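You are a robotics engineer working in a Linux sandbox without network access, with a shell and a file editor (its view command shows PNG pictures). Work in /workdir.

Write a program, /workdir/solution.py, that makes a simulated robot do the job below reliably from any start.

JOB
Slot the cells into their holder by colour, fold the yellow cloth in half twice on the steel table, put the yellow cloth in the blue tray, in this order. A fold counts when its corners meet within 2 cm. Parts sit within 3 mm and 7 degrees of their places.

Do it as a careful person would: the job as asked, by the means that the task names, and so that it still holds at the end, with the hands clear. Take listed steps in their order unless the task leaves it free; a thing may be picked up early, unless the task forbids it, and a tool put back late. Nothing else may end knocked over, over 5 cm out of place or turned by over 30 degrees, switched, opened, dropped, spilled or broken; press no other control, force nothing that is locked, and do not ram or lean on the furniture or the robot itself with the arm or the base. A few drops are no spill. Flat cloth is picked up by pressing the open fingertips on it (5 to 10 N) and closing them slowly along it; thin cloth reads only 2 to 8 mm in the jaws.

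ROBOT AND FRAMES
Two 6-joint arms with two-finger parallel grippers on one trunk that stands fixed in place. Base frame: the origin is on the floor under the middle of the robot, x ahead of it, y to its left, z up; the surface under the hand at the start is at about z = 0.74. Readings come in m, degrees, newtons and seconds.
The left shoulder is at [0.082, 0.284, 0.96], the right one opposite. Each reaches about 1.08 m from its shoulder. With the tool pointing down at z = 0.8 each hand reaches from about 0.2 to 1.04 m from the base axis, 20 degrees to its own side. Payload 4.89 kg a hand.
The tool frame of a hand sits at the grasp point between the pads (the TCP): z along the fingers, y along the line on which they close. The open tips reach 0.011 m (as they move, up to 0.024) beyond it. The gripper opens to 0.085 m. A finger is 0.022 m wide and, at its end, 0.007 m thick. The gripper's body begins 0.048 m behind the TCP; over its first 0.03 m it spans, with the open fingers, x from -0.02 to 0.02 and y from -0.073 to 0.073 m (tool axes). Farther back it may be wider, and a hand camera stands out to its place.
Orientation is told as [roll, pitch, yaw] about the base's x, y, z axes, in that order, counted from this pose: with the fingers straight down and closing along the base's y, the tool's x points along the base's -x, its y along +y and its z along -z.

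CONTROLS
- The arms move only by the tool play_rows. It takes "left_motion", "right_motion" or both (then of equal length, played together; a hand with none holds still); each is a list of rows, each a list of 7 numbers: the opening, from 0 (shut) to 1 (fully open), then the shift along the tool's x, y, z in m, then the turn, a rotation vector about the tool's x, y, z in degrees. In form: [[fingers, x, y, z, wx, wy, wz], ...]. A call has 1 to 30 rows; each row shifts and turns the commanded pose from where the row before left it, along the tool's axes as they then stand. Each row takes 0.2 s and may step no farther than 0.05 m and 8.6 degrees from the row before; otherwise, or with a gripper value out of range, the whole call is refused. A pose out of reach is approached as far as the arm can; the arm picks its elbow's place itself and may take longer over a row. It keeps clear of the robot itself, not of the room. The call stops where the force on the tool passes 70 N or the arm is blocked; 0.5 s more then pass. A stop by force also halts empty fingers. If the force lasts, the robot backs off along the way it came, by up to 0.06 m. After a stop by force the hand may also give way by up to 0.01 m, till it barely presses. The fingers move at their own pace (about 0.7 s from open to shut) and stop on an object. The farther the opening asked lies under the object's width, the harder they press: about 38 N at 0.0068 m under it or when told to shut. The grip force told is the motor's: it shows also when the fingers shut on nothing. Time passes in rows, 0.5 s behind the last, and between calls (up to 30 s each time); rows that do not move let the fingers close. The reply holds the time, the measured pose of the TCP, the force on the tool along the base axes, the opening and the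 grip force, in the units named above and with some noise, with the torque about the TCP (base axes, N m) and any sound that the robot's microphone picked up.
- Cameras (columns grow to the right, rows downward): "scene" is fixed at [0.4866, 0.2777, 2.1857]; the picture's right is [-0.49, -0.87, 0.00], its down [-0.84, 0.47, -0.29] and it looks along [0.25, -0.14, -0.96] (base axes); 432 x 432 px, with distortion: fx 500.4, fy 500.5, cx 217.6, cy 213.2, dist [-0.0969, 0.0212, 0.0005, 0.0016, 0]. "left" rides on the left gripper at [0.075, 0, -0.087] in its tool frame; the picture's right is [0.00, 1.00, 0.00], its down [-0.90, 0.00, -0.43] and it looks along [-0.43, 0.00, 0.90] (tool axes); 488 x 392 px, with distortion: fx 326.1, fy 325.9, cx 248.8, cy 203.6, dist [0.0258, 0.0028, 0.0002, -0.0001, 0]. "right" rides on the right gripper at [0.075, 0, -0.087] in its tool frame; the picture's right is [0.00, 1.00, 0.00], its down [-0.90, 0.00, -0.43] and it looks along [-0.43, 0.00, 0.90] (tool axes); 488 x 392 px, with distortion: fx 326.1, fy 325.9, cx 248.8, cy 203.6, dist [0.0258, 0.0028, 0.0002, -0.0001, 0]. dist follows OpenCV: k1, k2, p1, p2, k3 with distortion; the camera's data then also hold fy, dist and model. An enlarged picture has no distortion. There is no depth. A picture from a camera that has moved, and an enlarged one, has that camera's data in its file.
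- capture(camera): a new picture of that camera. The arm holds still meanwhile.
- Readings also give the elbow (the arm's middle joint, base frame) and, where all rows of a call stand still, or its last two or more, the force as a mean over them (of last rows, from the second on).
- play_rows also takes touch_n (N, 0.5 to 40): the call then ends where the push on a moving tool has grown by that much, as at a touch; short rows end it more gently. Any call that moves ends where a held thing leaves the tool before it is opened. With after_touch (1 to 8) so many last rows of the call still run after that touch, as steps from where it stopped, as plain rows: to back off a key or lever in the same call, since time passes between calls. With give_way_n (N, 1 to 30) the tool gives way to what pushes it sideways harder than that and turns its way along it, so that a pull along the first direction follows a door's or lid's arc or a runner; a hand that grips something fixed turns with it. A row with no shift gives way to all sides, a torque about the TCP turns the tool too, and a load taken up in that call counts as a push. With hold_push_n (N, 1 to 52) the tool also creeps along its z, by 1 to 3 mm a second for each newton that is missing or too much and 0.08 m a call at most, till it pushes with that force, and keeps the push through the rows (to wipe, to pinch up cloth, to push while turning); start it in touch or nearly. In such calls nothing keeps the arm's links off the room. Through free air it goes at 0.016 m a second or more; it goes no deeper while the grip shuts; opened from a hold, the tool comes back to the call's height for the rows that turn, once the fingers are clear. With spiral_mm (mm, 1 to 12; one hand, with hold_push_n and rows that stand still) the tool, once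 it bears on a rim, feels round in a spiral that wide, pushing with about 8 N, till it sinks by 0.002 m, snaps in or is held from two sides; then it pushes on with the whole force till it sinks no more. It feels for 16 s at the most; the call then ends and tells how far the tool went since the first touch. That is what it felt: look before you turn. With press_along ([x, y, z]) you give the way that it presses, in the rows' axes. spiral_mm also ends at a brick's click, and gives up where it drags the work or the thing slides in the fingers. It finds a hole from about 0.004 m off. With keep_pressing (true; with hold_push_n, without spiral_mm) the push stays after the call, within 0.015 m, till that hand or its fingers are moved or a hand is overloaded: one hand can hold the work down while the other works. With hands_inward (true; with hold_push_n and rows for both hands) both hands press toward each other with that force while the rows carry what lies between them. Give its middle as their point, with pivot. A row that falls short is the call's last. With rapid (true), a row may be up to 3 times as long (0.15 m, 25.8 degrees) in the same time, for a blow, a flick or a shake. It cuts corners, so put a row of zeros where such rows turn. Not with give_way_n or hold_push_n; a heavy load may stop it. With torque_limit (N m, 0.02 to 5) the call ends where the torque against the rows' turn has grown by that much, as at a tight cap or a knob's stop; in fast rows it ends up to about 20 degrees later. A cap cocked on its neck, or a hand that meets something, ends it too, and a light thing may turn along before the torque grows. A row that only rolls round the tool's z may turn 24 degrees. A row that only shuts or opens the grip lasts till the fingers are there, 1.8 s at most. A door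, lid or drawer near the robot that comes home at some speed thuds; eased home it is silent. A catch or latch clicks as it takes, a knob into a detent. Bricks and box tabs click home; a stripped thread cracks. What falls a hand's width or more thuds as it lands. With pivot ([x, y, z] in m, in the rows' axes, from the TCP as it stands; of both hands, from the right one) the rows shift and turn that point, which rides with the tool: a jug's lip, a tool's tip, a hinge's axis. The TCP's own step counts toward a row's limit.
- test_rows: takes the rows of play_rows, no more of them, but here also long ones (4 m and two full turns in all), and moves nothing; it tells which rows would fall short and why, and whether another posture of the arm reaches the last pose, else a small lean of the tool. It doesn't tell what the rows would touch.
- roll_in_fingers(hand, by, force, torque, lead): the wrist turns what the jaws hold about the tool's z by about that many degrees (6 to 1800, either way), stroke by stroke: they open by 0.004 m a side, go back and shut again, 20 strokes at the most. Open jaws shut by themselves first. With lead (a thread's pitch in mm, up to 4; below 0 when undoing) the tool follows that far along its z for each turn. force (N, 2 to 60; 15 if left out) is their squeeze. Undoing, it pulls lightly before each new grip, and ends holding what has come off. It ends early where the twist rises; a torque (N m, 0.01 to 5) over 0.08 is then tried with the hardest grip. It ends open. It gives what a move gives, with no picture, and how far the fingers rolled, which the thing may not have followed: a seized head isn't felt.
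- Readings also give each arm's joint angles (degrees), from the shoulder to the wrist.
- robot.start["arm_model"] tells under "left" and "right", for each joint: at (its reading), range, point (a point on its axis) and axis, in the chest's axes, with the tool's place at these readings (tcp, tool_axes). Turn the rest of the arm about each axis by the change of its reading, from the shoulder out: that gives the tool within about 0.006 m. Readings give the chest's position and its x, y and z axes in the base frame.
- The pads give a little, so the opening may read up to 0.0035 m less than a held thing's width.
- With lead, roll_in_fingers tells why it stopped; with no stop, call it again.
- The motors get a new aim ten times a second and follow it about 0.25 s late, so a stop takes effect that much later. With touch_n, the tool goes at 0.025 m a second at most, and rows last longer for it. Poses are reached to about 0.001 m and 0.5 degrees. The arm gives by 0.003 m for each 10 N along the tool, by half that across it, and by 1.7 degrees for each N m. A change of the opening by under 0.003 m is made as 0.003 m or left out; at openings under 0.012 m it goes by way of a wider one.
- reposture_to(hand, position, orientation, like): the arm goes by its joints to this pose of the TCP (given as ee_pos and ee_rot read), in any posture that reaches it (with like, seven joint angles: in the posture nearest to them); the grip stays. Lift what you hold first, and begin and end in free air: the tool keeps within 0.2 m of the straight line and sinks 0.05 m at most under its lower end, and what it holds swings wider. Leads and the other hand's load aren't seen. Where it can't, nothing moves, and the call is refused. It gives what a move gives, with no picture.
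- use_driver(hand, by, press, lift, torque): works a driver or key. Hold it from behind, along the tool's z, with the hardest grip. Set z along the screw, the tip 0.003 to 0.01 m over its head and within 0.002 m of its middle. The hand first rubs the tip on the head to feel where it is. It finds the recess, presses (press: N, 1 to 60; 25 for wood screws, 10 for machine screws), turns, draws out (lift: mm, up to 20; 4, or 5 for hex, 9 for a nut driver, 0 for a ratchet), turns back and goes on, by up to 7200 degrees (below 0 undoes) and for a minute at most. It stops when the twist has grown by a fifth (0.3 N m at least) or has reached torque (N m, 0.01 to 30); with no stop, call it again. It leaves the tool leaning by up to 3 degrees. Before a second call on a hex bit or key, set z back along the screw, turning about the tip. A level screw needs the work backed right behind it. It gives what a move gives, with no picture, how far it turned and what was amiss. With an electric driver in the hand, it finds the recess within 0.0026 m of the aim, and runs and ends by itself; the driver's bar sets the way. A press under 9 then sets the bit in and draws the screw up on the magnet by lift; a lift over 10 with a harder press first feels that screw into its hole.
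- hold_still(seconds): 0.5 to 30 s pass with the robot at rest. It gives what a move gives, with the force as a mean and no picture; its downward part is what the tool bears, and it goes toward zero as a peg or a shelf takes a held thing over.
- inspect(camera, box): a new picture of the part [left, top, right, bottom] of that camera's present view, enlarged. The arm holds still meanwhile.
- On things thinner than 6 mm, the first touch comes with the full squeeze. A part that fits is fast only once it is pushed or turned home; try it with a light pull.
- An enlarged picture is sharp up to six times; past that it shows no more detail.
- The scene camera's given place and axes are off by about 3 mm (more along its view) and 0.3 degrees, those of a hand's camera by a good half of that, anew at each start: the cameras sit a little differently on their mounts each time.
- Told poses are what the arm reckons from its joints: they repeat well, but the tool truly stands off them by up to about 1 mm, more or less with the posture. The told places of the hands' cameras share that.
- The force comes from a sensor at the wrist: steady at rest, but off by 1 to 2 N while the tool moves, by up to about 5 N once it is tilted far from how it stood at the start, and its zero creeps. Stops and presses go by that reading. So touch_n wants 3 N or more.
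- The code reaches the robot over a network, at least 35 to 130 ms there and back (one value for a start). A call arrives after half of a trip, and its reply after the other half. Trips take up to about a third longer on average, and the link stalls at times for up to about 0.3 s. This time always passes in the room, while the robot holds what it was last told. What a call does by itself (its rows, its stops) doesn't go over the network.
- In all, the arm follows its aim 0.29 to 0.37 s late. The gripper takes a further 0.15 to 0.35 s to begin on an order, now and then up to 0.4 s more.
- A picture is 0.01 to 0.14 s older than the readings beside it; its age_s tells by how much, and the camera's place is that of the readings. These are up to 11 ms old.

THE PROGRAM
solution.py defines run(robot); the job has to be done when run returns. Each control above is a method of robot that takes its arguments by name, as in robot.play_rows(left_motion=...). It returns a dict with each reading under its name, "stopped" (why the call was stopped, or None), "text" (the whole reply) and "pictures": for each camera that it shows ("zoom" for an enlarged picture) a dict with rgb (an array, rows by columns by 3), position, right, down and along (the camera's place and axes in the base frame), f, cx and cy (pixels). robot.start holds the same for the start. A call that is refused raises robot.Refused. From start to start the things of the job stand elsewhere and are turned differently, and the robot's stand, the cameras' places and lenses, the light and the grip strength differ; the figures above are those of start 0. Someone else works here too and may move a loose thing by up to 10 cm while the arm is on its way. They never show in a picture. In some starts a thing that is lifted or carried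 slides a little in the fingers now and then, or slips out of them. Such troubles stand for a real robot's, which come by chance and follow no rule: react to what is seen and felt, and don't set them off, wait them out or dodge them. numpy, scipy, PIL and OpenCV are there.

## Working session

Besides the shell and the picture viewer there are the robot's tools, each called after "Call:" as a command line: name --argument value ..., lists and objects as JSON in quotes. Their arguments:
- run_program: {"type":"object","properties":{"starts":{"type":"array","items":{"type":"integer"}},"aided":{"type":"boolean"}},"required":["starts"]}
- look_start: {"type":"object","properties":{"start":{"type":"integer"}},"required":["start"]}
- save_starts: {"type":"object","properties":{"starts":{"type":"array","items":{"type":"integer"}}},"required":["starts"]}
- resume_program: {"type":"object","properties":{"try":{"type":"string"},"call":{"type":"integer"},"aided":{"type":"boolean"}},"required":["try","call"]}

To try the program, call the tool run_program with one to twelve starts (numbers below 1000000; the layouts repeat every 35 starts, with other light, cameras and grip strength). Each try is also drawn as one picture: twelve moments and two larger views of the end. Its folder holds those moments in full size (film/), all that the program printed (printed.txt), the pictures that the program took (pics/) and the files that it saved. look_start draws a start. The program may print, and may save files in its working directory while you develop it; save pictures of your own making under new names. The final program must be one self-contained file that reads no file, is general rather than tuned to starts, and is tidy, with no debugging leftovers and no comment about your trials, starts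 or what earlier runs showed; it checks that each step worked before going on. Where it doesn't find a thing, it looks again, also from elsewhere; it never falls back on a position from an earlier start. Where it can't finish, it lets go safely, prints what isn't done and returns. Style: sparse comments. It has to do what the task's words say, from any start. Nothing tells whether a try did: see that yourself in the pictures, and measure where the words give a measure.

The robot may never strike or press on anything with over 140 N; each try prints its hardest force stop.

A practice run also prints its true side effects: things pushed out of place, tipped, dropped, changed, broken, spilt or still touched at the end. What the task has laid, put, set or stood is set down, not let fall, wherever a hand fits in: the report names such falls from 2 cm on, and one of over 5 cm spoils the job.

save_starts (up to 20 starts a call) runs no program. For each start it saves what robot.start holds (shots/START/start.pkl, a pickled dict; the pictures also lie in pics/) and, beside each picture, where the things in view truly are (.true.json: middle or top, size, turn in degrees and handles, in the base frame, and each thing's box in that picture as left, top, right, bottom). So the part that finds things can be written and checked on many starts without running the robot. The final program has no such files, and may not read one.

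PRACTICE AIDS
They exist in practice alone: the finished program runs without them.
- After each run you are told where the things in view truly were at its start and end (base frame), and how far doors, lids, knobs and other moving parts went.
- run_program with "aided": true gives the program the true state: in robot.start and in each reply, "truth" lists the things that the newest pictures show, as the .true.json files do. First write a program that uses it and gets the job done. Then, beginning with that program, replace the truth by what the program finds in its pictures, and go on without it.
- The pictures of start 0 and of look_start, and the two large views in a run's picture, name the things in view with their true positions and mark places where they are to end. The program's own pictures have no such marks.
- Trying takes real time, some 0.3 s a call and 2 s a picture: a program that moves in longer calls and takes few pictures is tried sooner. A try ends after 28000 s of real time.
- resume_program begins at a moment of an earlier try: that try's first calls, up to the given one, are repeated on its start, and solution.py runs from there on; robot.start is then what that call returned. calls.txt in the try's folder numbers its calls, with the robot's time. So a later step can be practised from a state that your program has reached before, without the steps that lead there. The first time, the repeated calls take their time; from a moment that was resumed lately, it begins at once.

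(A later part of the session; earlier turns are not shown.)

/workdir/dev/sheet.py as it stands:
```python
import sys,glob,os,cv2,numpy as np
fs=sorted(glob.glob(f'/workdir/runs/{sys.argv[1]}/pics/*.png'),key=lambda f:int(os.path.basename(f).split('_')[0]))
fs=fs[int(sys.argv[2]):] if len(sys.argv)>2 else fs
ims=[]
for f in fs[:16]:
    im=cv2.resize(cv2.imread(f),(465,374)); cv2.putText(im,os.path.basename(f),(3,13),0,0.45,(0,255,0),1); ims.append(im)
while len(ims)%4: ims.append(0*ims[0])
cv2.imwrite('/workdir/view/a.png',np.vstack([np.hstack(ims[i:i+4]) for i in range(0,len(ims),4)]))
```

View /workdir/view/a.png

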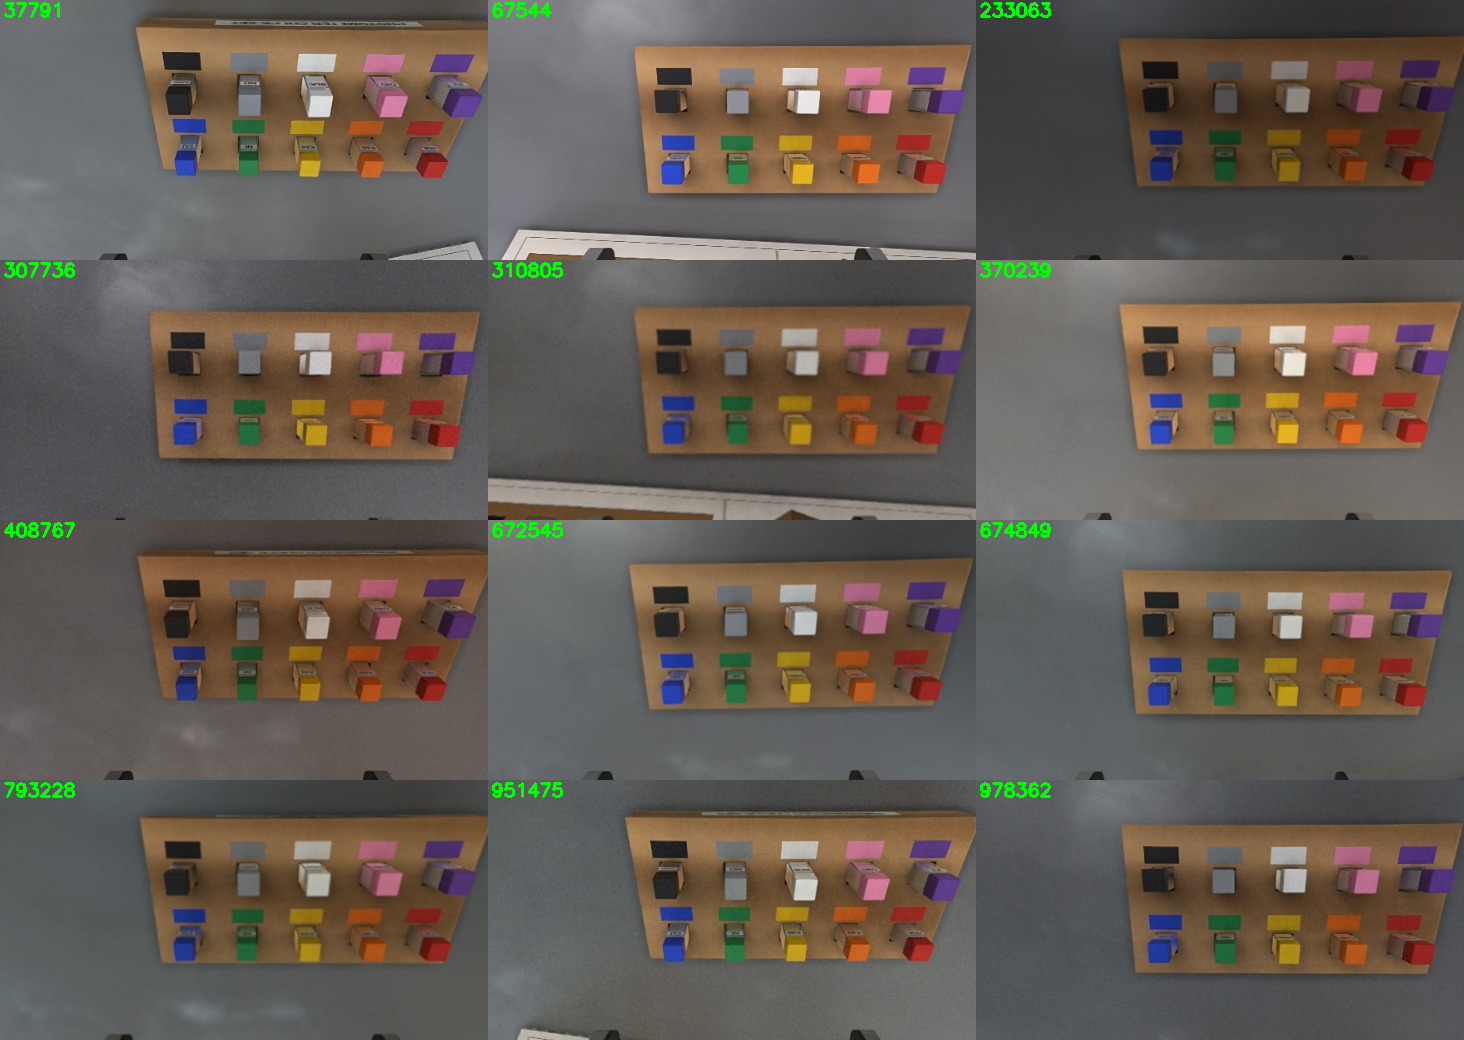

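Call:
run_program --starts '[324836,261278,256486,166958,581186,736135,201828,758297,609165,356083,605181,943831]'

```text
start 324836: the program ran to its end; ended at 539 s after 291 calls; force stops 0; side effects: none; picture: runs/059_start324836/film.png
truly, at the start (base frame, m): red reference cell middle [0.859, 0.511, 0.764], turned 95.0 degrees; orange reference cell middle [0.67, 0.192, 0.764], turned 160.0 degrees; yellow reference cell middle [0.74, 0.27, 0.764], turned -51.0 degrees; green reference cell middle [0.722, 0.491, 0.764], turned -72.0 degrees; blue reference cell middle [0.627, 0.205, 0.764], turned 122.0 degrees; purple reference cell middle [0.672, 0.29, 0.764], turned 136.0 degrees; pink reference cell middle [0.86, 0.135, 0.764], turned -57.0 degrees; white reference cell middle [0.689, 0.461, 0.764], turned 90.0 degrees; grey reference cell middle [0.757, 0.228, 0.764], turned -155.0 degrees; black reference cell middle [0.633, 0.253, 0.764], turned 58.0 degrees; yellow cloth middle [0.759, -0.023, 0.758], its own corners [[0.753, 0.042, 0.742], [0.835, -0.063, 0.741], [0.778, -0.127, 0.741], [0.608, 0.02, 0.741]], 31% lying open; steel table top [0.974, -0.01, 0.74], turned -90.0 degrees; cel tray top [0.79, -0.35, 0.744], turned -90.0 degrees; blue tray middle [0.79, -0.35, 0.751], turned -90.0 degrees
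truly, at the end (base frame, m): red reference cell middle [0.881, 0.38, 0.772], turned -90.0 degrees; orange reference cell middle [0.881, 0.34, 0.772], turned -91.0 degrees; yellow reference cell middle [0.881, 0.3, 0.772], turned -90.0 degrees; green reference cell middle [0.881, 0.261, 0.772], turned -90.0 degrees; blue reference cell middle [0.881, 0.221, 0.772], turned -90.0 degrees; purple reference cell middle [0.839, 0.381, 0.772], turned -90.0 degrees; pink reference cell middle [0.839, 0.34, 0.772], turned -90.0 degrees; white reference cell middle [0.839, 0.301, 0.772], turned -90.0 degrees; grey reference cell middle [0.839, 0.26, 0.772], turned -90.0 degrees; black reference cell middle [0.839, 0.221, 0.772], turned -90.0 degrees; yellow cloth middle [0.784, -0.353, 0.748], its own corners [[0.711, -0.275, 0.751], [0.712, -0.277, 0.745], [0.714, -0.276, 0.746], [0.715, -0.273, 0.75]], 26% lying open; steel table top [0.974, -0.01, 0.74], turned -90.0 degrees; cel tray top [0.79, -0.35, 0.744], turned -90.0 degrees; blue tray middle [0.79, -0.35, 0.751], turned -90.0 degrees
Done.

start 261278: the program ran to its end; ended at 549 s after 301 calls; force stops 0; side effects: none; picture: runs/059_start261278/film.png
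truly, at the start (base frame, m): red reference cell middle [0.843, 0.384, 0.764], turned 149.0 degrees; orange reference cell middle [0.708, 0.18, 0.764], turned 61.0 degrees; yellow reference cell middle [0.843, -0.005, 0.764], turned 94.0 degrees; green reference cell middle [0.668, 0.222, 0.764], turned 102.0 degrees; blue reference cell middle [0.711, 0.052, 0.764], turned 117.0 degrees; purple reference cell middle [0.829, 0.172, 0.764], turned -167.0 degrees; pink reference cell middle [0.757, 0.104, 0.764], turned 64.0 degrees; white reference cell middle [0.765, 0.287, 0.764], turned -21.0 degrees; grey reference cell middle [0.805, 0.107, 0.764], turned -85.0 degrees; black reference cell middle [0.757, 0.226, 0.764], turned -89.0 degrees; yellow cloth middle [0.87, -0.147, 0.756], its own corners [[0.876, -0.113, 0.741], [0.947, -0.179, 0.741], [0.89, -0.246, 0.741], [0.739, -0.064, 0.741]], 31% lying open; steel table top [1.024, -0.11, 0.74], turned -90.0 degrees; cel tray top [0.84, -0.45, 0.744], turned -90.0 degrees; blue tray middle [0.84, -0.45, 0.751], turned -90.0 degrees; wooden cell holder middle [0.91, 0.2, 0.753], turned -90.0 degrees
truly, at the end (base frame, m): red reference cell middle [0.932, 0.281, 0.772], turned -90.0 degrees; orange reference cell middle [0.932, 0.241, 0.772], turned -90.0 degrees; yellow reference cell middle [0.932, 0.201, 0.772], turned -90.0 degrees; green reference cell middle [0.932, 0.16, 0.772], turned -90.0 degrees; blue reference cell middle [0.932, 0.12, 0.772], turned -90.0 degrees; purple reference cell middle [0.89, 0.281, 0.772], turned -90.0 degrees; pink reference cell middle [0.89, 0.24, 0.772], turned -90.0 degrees; white reference cell middle [0.89, 0.2, 0.772], turned -90.0 degrees; grey reference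 cell middle [0.89, 0.161, 0.772], turned -90.0 degrees; black reference cell middle [0.89, 0.12, 0.772], turned -90.0 degrees; yellow cloth middle [0.837, -0.45, 0.748], its own corners [[0.759, -0.374, 0.751], [0.764, -0.376, 0.745], [0.764, -0.371, 0.747], [0.766, -0.371, 0.749]], 27% lying open; steel table top [1.024, -0.11, 0.74], turned -90.0 degrees; cel tray top [0.84, -0.45, 0.744], turned -90.0 degrees
Done.

start 256486: the program ran to its end; ended at 559 s after 290 calls; force stops 0; side effects: none; picture: runs/059_start256486/film.png
truly, at the start (base frame, m): red reference cell middle [0.743, 0.354, 0.764], turned 6.0 degrees; orange reference cell middle [0.819, 0.481, 0.764], turned 132.0 degrees; yellow reference cell middle [0.833, 0.265, 0.764], turned 70.0 degrees; green reference cell middle [0.809, 0.551, 0.764], turned 152.0 degrees; blue reference cell middle [0.791, 0.377, 0.764], turned -122.0 degrees; purple reference cell middle [0.72, 0.411, 0.764], turned 61.0 degrees; pink reference cell middle [0.798, 0.262, 0.764], turned -124.0 degrees; white reference cell middle [0.793, 0.418, 0.764], turned -19.0 degrees; grey reference cell middle [0.805, 0.203, 0.764], turned 92.0 degrees; black reference cell middle [0.824, 0.333, 0.764], turned -99.0 degrees; yellow cloth middle [0.885, -0.003, 0.759], its own corners [[0.896, 0.045, 0.741], [0.941, -0.061, 0.741], [0.881, -0.102, 0.741], [0.774, 0.098, 0.741]], 31% lying open; steel table top [1.074, 0.04, 0.74], turned -90.0 degrees; cel tray top [0.89, -0.3, 0.744], turned -90.0 degrees; blue tray middle [0.89, -0.3, 0.751], turned -90.0 degrees; wooden cell holder middle [0.96, 0.35, 0.753], turned -90.0 degrees
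truly, at the end (base frame, m): red reference cell middle [0.982, 0.431, 0.772], turned -90.0 degrees; orange reference cell middle [0.983, 0.391, 0.772], turned -90.0 degrees; yellow reference cell middle [0.984, 0.351, 0.772], turned -91.0 degrees; green reference cell middle [0.984, 0.311, 0.772], turned -90.0 degrees; blue reference cell middle [0.984, 0.27, 0.772], turned -90.0 degrees; purple reference cell middle [0.94, 0.43, 0.772], turned -90.0 degrees; pink reference cell middle [0.94, 0.39, 0.772], turned -90.0 degrees; white reference cell middle [0.942, 0.351, 0.772], turned -90.0 degrees; grey reference cell middle [0.941, 0.311, 0.772], turned -90.0 degrees; black reference cell middle [0.941, 0.27, 0.772], turned -89.0 degrees; yellow cloth middle [0.887, -0.299, 0.748], its own corners [[0.807, -0.224, 0.752], [0.814, -0.228, 0.745], [0.815, -0.224, 0.747], [0.813, -0.223, 0.75]], 27% lying open; steel table top [1.074, 0.04, 0.74], turned -90.0 degrees; cel tray top [0.89, -0.3, 0.744], turned -90.0 degrees
Done.

start 166958: the program ran to its end; ended at 512 s after 283 calls; force stops 0; side effects: none; picture: runs/059_start166958/film.png
truly, at the start (base frame, m): red reference cell middle [0.803, 0.427, 0.764], turned 156.0 degrees; orange reference cell middle [0.752, 0.428, 0.764], turned -100.0 degrees; yellow reference cell middle [0.933, 0.158, 0.764], turned 152.0 degrees; green reference cell middle [0.764, 0.565, 0.764], turned -6.0 degrees; blue reference cell middle [0.773, 0.133, 0.764], turned -29.0 degrees; purple reference cell middle [0.715, 0.301, 0.764], turned -58.0 degrees; pink reference cell middle [0.709, 0.16, 0.764], turned -106.0 degrees; white reference cell middle [0.677, 0.289, 0.764], turned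 68.0 degrees; grey reference cell middle [0.829, 0.229, 0.764], turned -24.0 degrees; black reference cell middle [0.739, 0.267, 0.764], turned -91.0 degrees; yellow cloth middle [0.805, -0.027, 0.758], its own corners [[0.823, 0.016, 0.741], [0.852, -0.103, 0.741], [0.755, -0.136, 0.741], [0.722, 0.098, 0.744]], 32% lying open; steel table top [1.024, -0.01, 0.74], turned -90.0 degrees; cel tray top [0.84, -0.35, 0.744], turned -90.0 degrees; blue tray middle [0.84, -0.35, 0.751], turned -90.0 degrees
truly, at the end (base frame, m): red reference cell middle [0.936, 0.38, 0.772], turned -90.0 degrees; orange reference cell middle [0.935, 0.339, 0.772], turned -90.0 degrees; yellow reference cell middle [0.935, 0.3, 0.772], turned -90.0 degrees; green reference cell middle [0.935, 0.26, 0.772], turned -90.0 degrees; blue reference cell middle [0.934, 0.22, 0.772], turned -90.0 degrees; purple reference cell middle [0.894, 0.38, 0.772], turned -90.0 degrees; pink reference cell middle [0.894, 0.34, 0.772], turned -90.0 degrees; white reference cell middle [0.893, 0.3, 0.772], turned -90.0 degrees; grey reference cell middle [0.893, 0.26, 0.772], turned -90.0 degrees; black reference cell middle [0.893, 0.22, 0.772], turned -90.0 degrees; yellow cloth middle [0.838, -0.351, 0.748], its own corners [[0.763, -0.274, 0.752], [0.765, -0.279, 0.745], [0.765, -0.273, 0.746], [0.768, -0.273, 0.75]], 27% lying open; steel table top [1.024, -0.01, 0.74], turned -90.0 degrees; cel tray top [0.84, -0.35, 0.744], turned -90.0 degrees
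Done.

start 581186: the program ran to its end; ended at 534 s after 296 calls; force stops 0; side effects: none; picture: runs/059_start581186/film.png
truly, at the start (base frame, m): red reference cell middle [0.801, 0.476, 0.764], turned 172.0 degrees; orange reference cell middle [0.693, 0.227, 0.764], turned -113.0 degrees; yellow reference cell middle [0.792, 0.177, 0.764], turned 60.0 degrees; green reference cell middle [0.667, 0.537, 0.764], turned 4.0 degrees; blue reference cell middle [0.679, 0.189, 0.764], turned 63.0 degrees; purple reference cell middle [0.784, 0.389, 0.764], turned -13.0 degrees; pink reference cell middle [0.831, 0.222, 0.764], turned 136.0 degrees; white reference cell middle [0.719, 0.462, 0.764], turned 177.0 degrees; grey reference cell middle [0.617, 0.285, 0.764], turned 158.0 degrees; black reference cell middle [0.722, 0.263, 0.764], turned -155.0 degrees; yellow cloth middle [0.753, -0.034, 0.758], its own corners [[0.757, 0.004, 0.741], [0.83, -0.068, 0.741], [0.763, -0.16, 0.741], [0.598, 0.015, 0.741]], 32% lying open; steel table top [0.974, 0.04, 0.74], turned -90.0 degrees; cel tray top [0.79, -0.3, 0.744], turned -90.0 degrees; blue tray middle [0.79, -0.3, 0.751], turned -90.0 degrees; wooden cell holder middle [0.86, 0.35, 0.753], turned -90.0 degrees
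truly, at the end (base frame, m): red reference cell middle [0.881, 0.429, 0.772], turned -91.0 degrees; orange reference cell middle [0.88, 0.388, 0.772], turned -91.0 degrees; yellow reference cell middle [0.879, 0.348, 0.772], turned -91.0 degrees; green reference cell middle [0.878, 0.308, 0.772], turned -91.0 degrees; blue reference cell middle [0.877, 0.268, 0.772], turned -90.0 degrees; purple reference cell middle [0.839, 0.429, 0.772], turned -91.0 degrees; pink reference cell middle [0.838, 0.389, 0.772], turned -90.0 degrees; white reference cell middle [0.837, 0.349, 0.772], turned -90.0 degrees; grey reference cell middle [0.836, 0.31, 0.772], turned -91.0 degrees; black reference cell middle [0.836, 0.269, 0.772], turned -90.0 degrees; yellow cloth middle [0.783, -0.303, 0.75], its own corners [[0.713, -0.228, 0.748], [0.713, -0.227, 0.746], [0.733, -0.233, 0.745], [0.71, -0.227, 0.75]], 25% lying open; steel table top [0.974, 0.04, 0.74], turned -90.0 degrees; cel tray top [0.79, -0.3, 0.744], turned -90.0 degrees
Done.

start 736135: the program ran to its end; ended at 517 s after 294 calls; force stops 0; side effects: none; picture: runs/059_start736135/film.png
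truly, at the start (base frame, m): red reference cell middle [0.758, 0.455, 0.764], turned 43.0 degrees; orange reference cell middle [0.743, 0.35, 0.764], turned -54.0 degrees; yellow reference cell middle [0.658, 0.057, 0.764], turned -53.0 degrees; green reference cell middle [0.643, 0.372, 0.764], turned -80.0 degrees; blue reference cell middle [0.685, 0.204, 0.764], turned -175.0 degrees; purple reference cell middle [0.787, 0.371, 0.764], turned 137.0 degrees; pink reference cell middle [0.739, 0.181, 0.764], turned -91.0 degrees; white reference cell middle [0.615, 0.241, 0.764], turned -75.0 degrees; grey reference cell middle [0.721, 0.221, 0.764], turned -35.0 degrees; black reference cell middle [0.676, 0.16, 0.764], turned 75.0 degrees; yellow cloth middle [0.747, -0.101, 0.76], its own corners [[0.751, -0.062, 0.741], [0.824, -0.142, 0.741], [0.753, -0.194, 0.741], [0.609, -0.025, 0.741]], 30% lying open; steel table top [0.974, -0.06, 0.74], turned -90.0 degrees; cel tray top [0.79, -0.4, 0.744], turned -90.0 degrees; wooden cell holder middle [0.86, 0.25, 0.753], turned -90.0 degrees; blue tray middle [0.79, -0.4, 0.751], turned -90.0 degrees
truly, at the end (base frame, m): red reference cell middle [0.882, 0.329, 0.772], turned -90.0 degrees; orange reference cell middle [0.882, 0.288, 0.772], turned -91.0 degrees; yellow reference cell middle [0.882, 0.248, 0.772], turned -91.0 degrees; green reference cell middle [0.881, 0.208, 0.772], turned -90.0 degrees; blue reference cell middle [0.881, 0.168, 0.772], turned -90.0 degrees; purple reference cell middle [0.84, 0.328, 0.772], turned -90.0 degrees; pink reference cell middle [0.84, 0.288, 0.772], turned -90.0 degrees; white reference cell middle [0.84, 0.249, 0.772], turned -91.0 degrees; grey reference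 cell middle [0.84, 0.208, 0.772], turned -90.0 degrees; black reference cell middle [0.839, 0.168, 0.772], turned -90.0 degrees; yellow cloth middle [0.789, -0.402, 0.748], its own corners [[0.713, -0.326, 0.748], [0.711, -0.332, 0.745], [0.712, -0.329, 0.746], [0.733, -0.319, 0.75]], 26% lying open; steel table top [0.974, -0.06, 0.74], turned -90.0 degrees; cel tray top [0.79, -0.4, 0.744], turned -90.0 degrees; blue tray middle [0.79, -0.4, 0.751], turned -90.0 degrees
Done.

start 201828: the program ran to its end; ended at 518 s after 287 calls; force stops 0; side effects: none; picture: runs/059_start201828/film.png
truly, at the start (base frame, m): red reference cell middle [0.897, 0.324, 0.764], turned -119.0 degrees; orange reference cell middle [0.694, 0.11, 0.764], turned 44.0 degrees; yellow reference cell middle [0.81, 0.018, 0.764], turned 83.0 degrees; green reference cell middle [0.677, 0.302, 0.764], turned -121.0 degrees; blue reference cell middle [0.776, 0.052, 0.764], turned 172.0 degrees; purple reference cell middle [0.736, 0.121, 0.764], turned -82.0 degrees; pink reference cell middle [0.925, -0.019, 0.764], turned -79.0 degrees; white reference cell middle [0.793, 0.273, 0.764], turned 152.0 degrees; grey reference cell middle [0.757, -0.058, 0.764], turned -47.0 degrees; black reference cell middle [0.793, 0.124, 0.764], turned -99.0 degrees; yellow cloth middle [0.844, -0.207, 0.756], its own corners [[0.846, -0.15, 0.741], [0.916, -0.247, 0.741], [0.852, -0.325, 0.741], [0.7, -0.141, 0.741]], 33% lying open; steel table top [1.024, -0.16, 0.74], turned -90.0 degrees; cel tray top [0.84, -0.5, 0.744], turned -90.0 degrees; blue tray middle [0.84, -0.5, 0.751], turned -90.0 degrees
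truly, at the end (base frame, m): red reference cell middle [0.93, 0.231, 0.772], turned -90.0 degrees; orange reference cell middle [0.93, 0.191, 0.772], turned -91.0 degrees; yellow reference cell middle [0.93, 0.151, 0.772], turned -91.0 degrees; green reference cell middle [0.93, 0.112, 0.772], turned -90.0 degrees; blue reference cell middle [0.93, 0.071, 0.772], turned -90.0 degrees; purple reference cell middle [0.888, 0.231, 0.772], turned -90.0 degrees; pink reference cell middle [0.888, 0.191, 0.772], turned -90.0 degrees; white reference cell middle [0.888, 0.152, 0.772], turned -90.0 degrees; grey reference cell middle [0.888, 0.112, 0.772], turned -91.0 degrees; black reference cell middle [0.888, 0.071, 0.772], turned -90.0 degrees; yellow cloth middle [0.839, -0.5, 0.748], its own corners [[0.761, -0.425, 0.749], [0.764, -0.426, 0.745], [0.768, -0.423, 0.746], [0.771, -0.421, 0.749]], 27% lying open; steel table top [1.024, -0.16, 0.74], turned -90.0 degrees; cel tray top [0.84, -0.5, 0.744], turned -90.0 degrees
Done.

start 758297: the program ran to its end; ended at 564 s after 292 calls; force stops 0; side effects: none; picture: runs/059_start758297/film.png
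truly, at the start (base frame, m): red reference cell middle [0.676, 0.312, 0.764], turned -23.0 degrees; orange reference cell middle [0.712, 0.326, 0.764], turned 180.0 degrees; yellow reference cell middle [0.634, 0.057, 0.764], turned 162.0 degrees; green reference cell middle [0.615, 0.319, 0.764], turned 74.0 degrees; blue reference cell middle [0.735, 0.098, 0.764], turned 173.0 degrees; purple reference cell middle [0.812, 0.331, 0.764], turned 47.0 degrees; pink reference cell middle [0.775, 0.238, 0.764], turned 105.0 degrees; white reference cell middle [0.665, 0.204, 0.764], turned -66.0 degrees; grey reference cell middle [0.729, 0.156, 0.764], turned -41.0 degrees; black reference cell middle [0.688, 0.174, 0.764], turned -7.0 degrees; yellow cloth middle [0.757, -0.149, 0.759], its own corners [[0.75, -0.098, 0.741], [0.844, -0.176, 0.741], [0.798, -0.243, 0.741], [0.607, -0.095, 0.741]], 31% lying open; steel table top [0.974, -0.11, 0.74], turned -90.0 degrees; wooden cell holder middle [0.86, 0.2, 0.753], turned -90.0 degrees
truly, at the end (base frame, m): red reference cell middle [0.882, 0.279, 0.772], turned -90.0 degrees; orange reference cell middle [0.882, 0.239, 0.772], turned -90.0 degrees; yellow reference cell middle [0.882, 0.2, 0.772], turned -90.0 degrees; green reference cell middle [0.883, 0.16, 0.772], turned -90.0 degrees; blue reference cell middle [0.883, 0.12, 0.772], turned -90.0 degrees; purple reference cell middle [0.84, 0.28, 0.772], turned -90.0 degrees; pink reference cell middle [0.84, 0.239, 0.772], turned -90.0 degrees; white reference cell middle [0.84, 0.199, 0.772], turned -90.0 degrees; grey reference cell middle [0.841, 0.159, 0.772], turned -90.0 degrees; black reference cell middle [0.841, 0.12, 0.772], turned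 -90.0 degrees; yellow cloth middle [0.788, -0.45, 0.748], its own corners [[0.711, -0.374, 0.749], [0.714, -0.378, 0.745], [0.719, -0.374, 0.746], [0.715, -0.372, 0.748]], 27% lying open; steel table top [0.974, -0.11, 0.74], turned -90.0 degrees; cel tray top [0.79, -0.45, 0.744], turned -90.0 degrees; blue tray middle [0.79, -0.45, 0.751], turned -90.0 degrees
Done.

start 609165: the program ran to its end; ended at 1002 s after 470 calls; force stops 0; side effects: none; picture: runs/059_start609165/film.png
truly, at the start (base frame, m): red reference cell middle [0.766, 0.481, 0.764], turned 35.0 degrees; orange reference cell middle [0.642, 0.212, 0.764], turned -25.0 degrees; yellow reference cell middle [0.676, 0.139, 0.764], turned -87.0 degrees; green reference cell middle [0.653, 0.348, 0.764], turned -29.0 degrees; blue reference cell middle [0.584, 0.196, 0.764], turned 56.0 degrees; purple reference cell middle [0.8, 0.459, 0.764], turned -12.0 degrees; pink reference cell middle [0.783, 0.153, 0.764], turned -125.0 degrees; white reference cell middle [0.603, 0.301, 0.764], turned -6.0 degrees; grey reference cell middle [0.668, 0.08, 0.764], turned -157.0 degrees; black reference cell middle [0.76, 0.235, 0.764], turned 63.0 degrees; yellow cloth middle [0.823, -0.039, 0.76], its own corners [[0.845, -0.013, 0.741], [0.855, -0.11, 0.741], [0.78, -0.134, 0.741], [0.731, 0.074, 0.742]], 30% lying open; steel table top [0.974, -0.06, 0.74], turned -90.0 degrees; cel tray top [0.79, -0.4, 0.744], turned -90.0 degrees; blue tray middle [0.79, -0.4, 0.751], turned -90.0 degrees; wooden cell holder middle [0.86, 0.25, 0.753], turned -90.0 degrees
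truly, at the end (base frame, m): red reference cell middle [0.883, 0.33, 0.772], turned -90.0 degrees; orange reference cell middle [0.883, 0.289, 0.772], turned -90.0 degrees; yellow reference cell middle [0.883, 0.249, 0.772], turned -90.0 degrees; green reference cell middle [0.883, 0.21, 0.772], turned -90.0 degrees; blue reference cell middle [0.883, 0.17, 0.772], turned -90.0 degrees; purple reference cell middle [0.841, 0.329, 0.772], turned -90.0 degrees; pink reference cell middle [0.841, 0.289, 0.772], turned -90.0 degrees; white reference cell middle [0.841, 0.25, 0.772], turned -90.0 degrees; grey reference cell middle [0.841, 0.21, 0.772], turned -90.0 degrees; black reference cell middle [0.841, 0.17, 0.772], turned -90.0 degrees; yellow cloth middle [0.787, -0.403, 0.748], its own corners [[0.713, -0.326, 0.75], [0.716, -0.325, 0.745], [0.712, -0.333, 0.745], [0.712, -0.329, 0.751]], 26% lying open; steel table top [0.974, -0.06, 0.74], turned -90.0 degrees; cel tray top [0.79, -0.4, 0.744], turned -90.0 degrees; blue tray middle [0.79, -0.4, 0.751], turned -90.0 degrees
The fold is not neat: beginning again.
Trying the cloth again: a hand fell short of its goal
Trying the cloth again: a hand fell short of its goal
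Done.

start 356083: the program ran to its end; ended at 522 s after 293 calls; force stops 0; side effects: none; picture: runs/059_start356083/film.png
truly, at the start (base frame, m): red reference cell middle [0.853, 0.487, 0.764], turned 102.0 degrees; orange reference cell middle [0.762, 0.377, 0.764], turned -129.0 degrees; yellow reference cell middle [0.793, 0.017, 0.764], turned 135.0 degrees; green reference cell middle [0.751, 0.436, 0.764], turned -31.0 degrees; blue reference cell middle [0.731, 0.129, 0.764], turned 131.0 degrees; purple reference cell middle [0.822, 0.251, 0.764], turned 149.0 degrees; pink reference cell middle [0.82, 0.107, 0.764], turned 169.0 degrees; white reference cell middle [0.761, 0.344, 0.764], turned -59.0 degrees; grey reference cell middle [0.782, 0.144, 0.764], turned -58.0 degrees; black reference cell middle [0.809, 0.348, 0.764], turned -110.0 degrees; yellow cloth middle [0.779, -0.111, 0.757], its own corners [[0.789, -0.068, 0.741], [0.838, -0.16, 0.741], [0.779, -0.21, 0.741], [0.655, -0.02, 0.741]], 31% lying open; steel table top [1.024, -0.06, 0.74], turned -90.0 degrees; cel tray top [0.84, -0.4, 0.744], turned -90.0 degrees; wooden cell holder middle [0.91, 0.25, 0.753], turned -90.0 degrees
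truly, at the end (base frame, m): red reference cell middle [0.927, 0.33, 0.772], turned -91.0 degrees; orange reference cell middle [0.926, 0.289, 0.772], turned -91.0 degrees; yellow reference cell middle [0.926, 0.249, 0.772], turned -91.0 degrees; green reference cell middle [0.926, 0.209, 0.772], turned -91.0 degrees; blue reference cell middle [0.925, 0.169, 0.772], turned -90.0 degrees; purple reference cell middle [0.885, 0.33, 0.772], turned -90.0 degrees; pink reference cell middle [0.884, 0.29, 0.772], turned -91.0 degrees; white reference cell middle [0.884, 0.25, 0.772], turned -91.0 degrees; grey reference cell middle [0.884, 0.21, 0.772], turned -91.0 degrees; black reference cell middle [0.883, 0.17, 0.772], turned -90.0 degrees; yellow cloth middle [0.837, -0.398, 0.748], its own corners [[0.755, -0.323, 0.749], [0.766, -0.326, 0.745], [0.767, -0.32, 0.747], [0.765, -0.32, 0.749]], 27% lying open; cel tray top [0.84, -0.4, 0.744], turned -90.0 degrees
Done.

start 605181: the program ran to its end; ended at 495 s after 277 calls; force stops 0; side effects: none; picture: runs/059_start605181/film.png
truly, at the start (base frame, m): red reference cell middle [0.846, 0.348, 0.764], turned 155.0 degrees; orange reference cell middle [0.664, 0.123, 0.764], turned -96.0 degrees; yellow reference cell middle [0.769, -0.013, 0.764], turned 140.0 degrees; green reference cell middle [0.675, 0.275, 0.764], turned -79.0 degrees; blue reference cell middle [0.764, 0.126, 0.764], turned -126.0 degrees; purple reference cell middle [0.77, 0.239, 0.764], turned 155.0 degrees; pink reference cell middle [0.617, 0.027, 0.764], turned 174.0 degrees; white reference cell middle [0.676, 0.344, 0.764], turned 159.0 degrees; grey reference cell middle [0.652, 0.021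, 0.764], turned -115.0 degrees; black reference cell middle [0.632, 0.103, 0.764], turned -169.0 degrees; yellow cloth middle [0.805, -0.153, 0.757], its own corners [[0.818, -0.102, 0.741], [0.838, -0.226, 0.741], [0.791, -0.263, 0.741], [0.701, -0.049, 0.741]], 31% lying open; steel table top [0.974, -0.11, 0.74], turned -90.0 degrees; cel tray top [0.79, -0.45, 0.744], turned -90.0 degrees; blue tray middle [0.79, -0.45, 0.751], turned -90.0 degrees; wooden cell holder middle [0.86, 0.2, 0.753], turned -90.0 degrees
truly, at the end (base frame, m): red reference cell middle [0.88, 0.28, 0.772], turned -89.0 degrees; orange reference cell middle [0.881, 0.241, 0.772], turned -90.0 degrees; yellow reference cell middle [0.881, 0.201, 0.772], turned -90.0 degrees; green reference cell middle [0.882, 0.16, 0.772], turned -90.0 degrees; blue reference cell middle [0.882, 0.12, 0.772], turned -90.0 degrees; purple reference cell middle [0.838, 0.28, 0.772], turned -90.0 degrees; pink reference cell middle [0.839, 0.24, 0.772], turned -90.0 degrees; white reference cell middle [0.839, 0.199, 0.772], turned -90.0 degrees; grey reference cell middle [0.841, 0.16, 0.772], turned -90.0 degrees; black reference cell middle [0.84, 0.119, 0.772], turned -90.0 degrees; yellow cloth middle [0.79, -0.447, 0.748], its own corners [[0.709, -0.373, 0.749], [0.716, -0.375, 0.745], [0.718, -0.372, 0.746], [0.713, -0.37, 0.748]], 26% lying open; steel table top [0.974, -0.11, 0.74], turned -90.0 degrees; cel tray top [0.79, -0.45, 0.744], turned -90.0 degrees; blue tray middle [0.79, -0.45, 0.751], turned -90.0 degrees
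Done.

start 943831: the program ran to its end; ended at 828 s after 433 calls; force stops 0; side effects: none; picture: runs/059_start943831/film.png
truly, at the start (base frame, m): red reference cell middle [0.79, 0.455, 0.764], turned 120.0 degrees; orange reference cell middle [0.734, 0.154, 0.764], turned 1.0 degrees; green reference cell middle [0.673, 0.329, 0.764], turned 85.0 degrees; blue reference cell middle [0.709, 0.055, 0.764], turned -72.0 degrees; purple reference cell middle [0.785, 0.216, 0.764], turned -52.0 degrees; pink reference cell middle [0.804, 0.114, 0.764], turned -103.0 degrees; white reference cell middle [0.771, 0.405, 0.764], turned -126.0 degrees; grey reference cell middle [0.81, 0.027, 0.764], turned 32.0 degrees; black reference cell middle [0.732, 0.109, 0.764], turned 71.0 degrees; yellow cloth middle [0.804, -0.074, 0.759], its own corners [[0.824, -0.05, 0.742], [0.814, -0.153, 0.741], [0.784, -0.179, 0.741], [0.706, 0.027, 0.768]], 29% lying open; steel table top [0.974, -0.06, 0.74], turned -90.0 degrees; cel tray top [0.79, -0.4, 0.744], turned -90.0 degrees; blue tray middle [0.79, -0.4, 0.751], turned -90.0 degrees
truly, at the end (base frame, m): red reference cell middle [0.882, 0.331, 0.772], turned -90.0 degrees; orange reference cell middle [0.882, 0.29, 0.772], turned -90.0 degrees; yellow reference cell middle [0.882, 0.251, 0.772], turned -90.0 degrees; green reference cell middle [0.882, 0.21, 0.772], turned -90.0 degrees; blue reference cell middle [0.882, 0.171, 0.772], turned -90.0 degrees; purple reference cell middle [0.84, 0.331, 0.772], turned -90.0 degrees; pink reference cell middle [0.84, 0.29, 0.772], turned -90.0 degrees; white reference cell middle [0.84, 0.25, 0.772], turned -90.0 degrees; grey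 reference cell middle [0.84, 0.21, 0.772], turned -90.0 degrees; yellow cloth middle [0.786, -0.401, 0.748], its own corners [[0.712, -0.325, 0.746], [0.714, -0.331, 0.745], [0.711, -0.327, 0.751], [0.719, -0.324, 0.748]], 27% lying open; steel table top [0.974, -0.06, 0.74], turned -90.0 degrees; cel tray top [0.79, -0.4, 0.744], turned -90.0 degrees; blue tray middle [0.79, -0.4, 0.751], turned -90.0 degrees
Done.
```

```bash
cd /workdir && python3 dev/sheet.py 059_start581186 -16 && cp view/a.png view/b.png && python3 dev/sheet.py 059_start736135 -16
```

```text
(no output)
```

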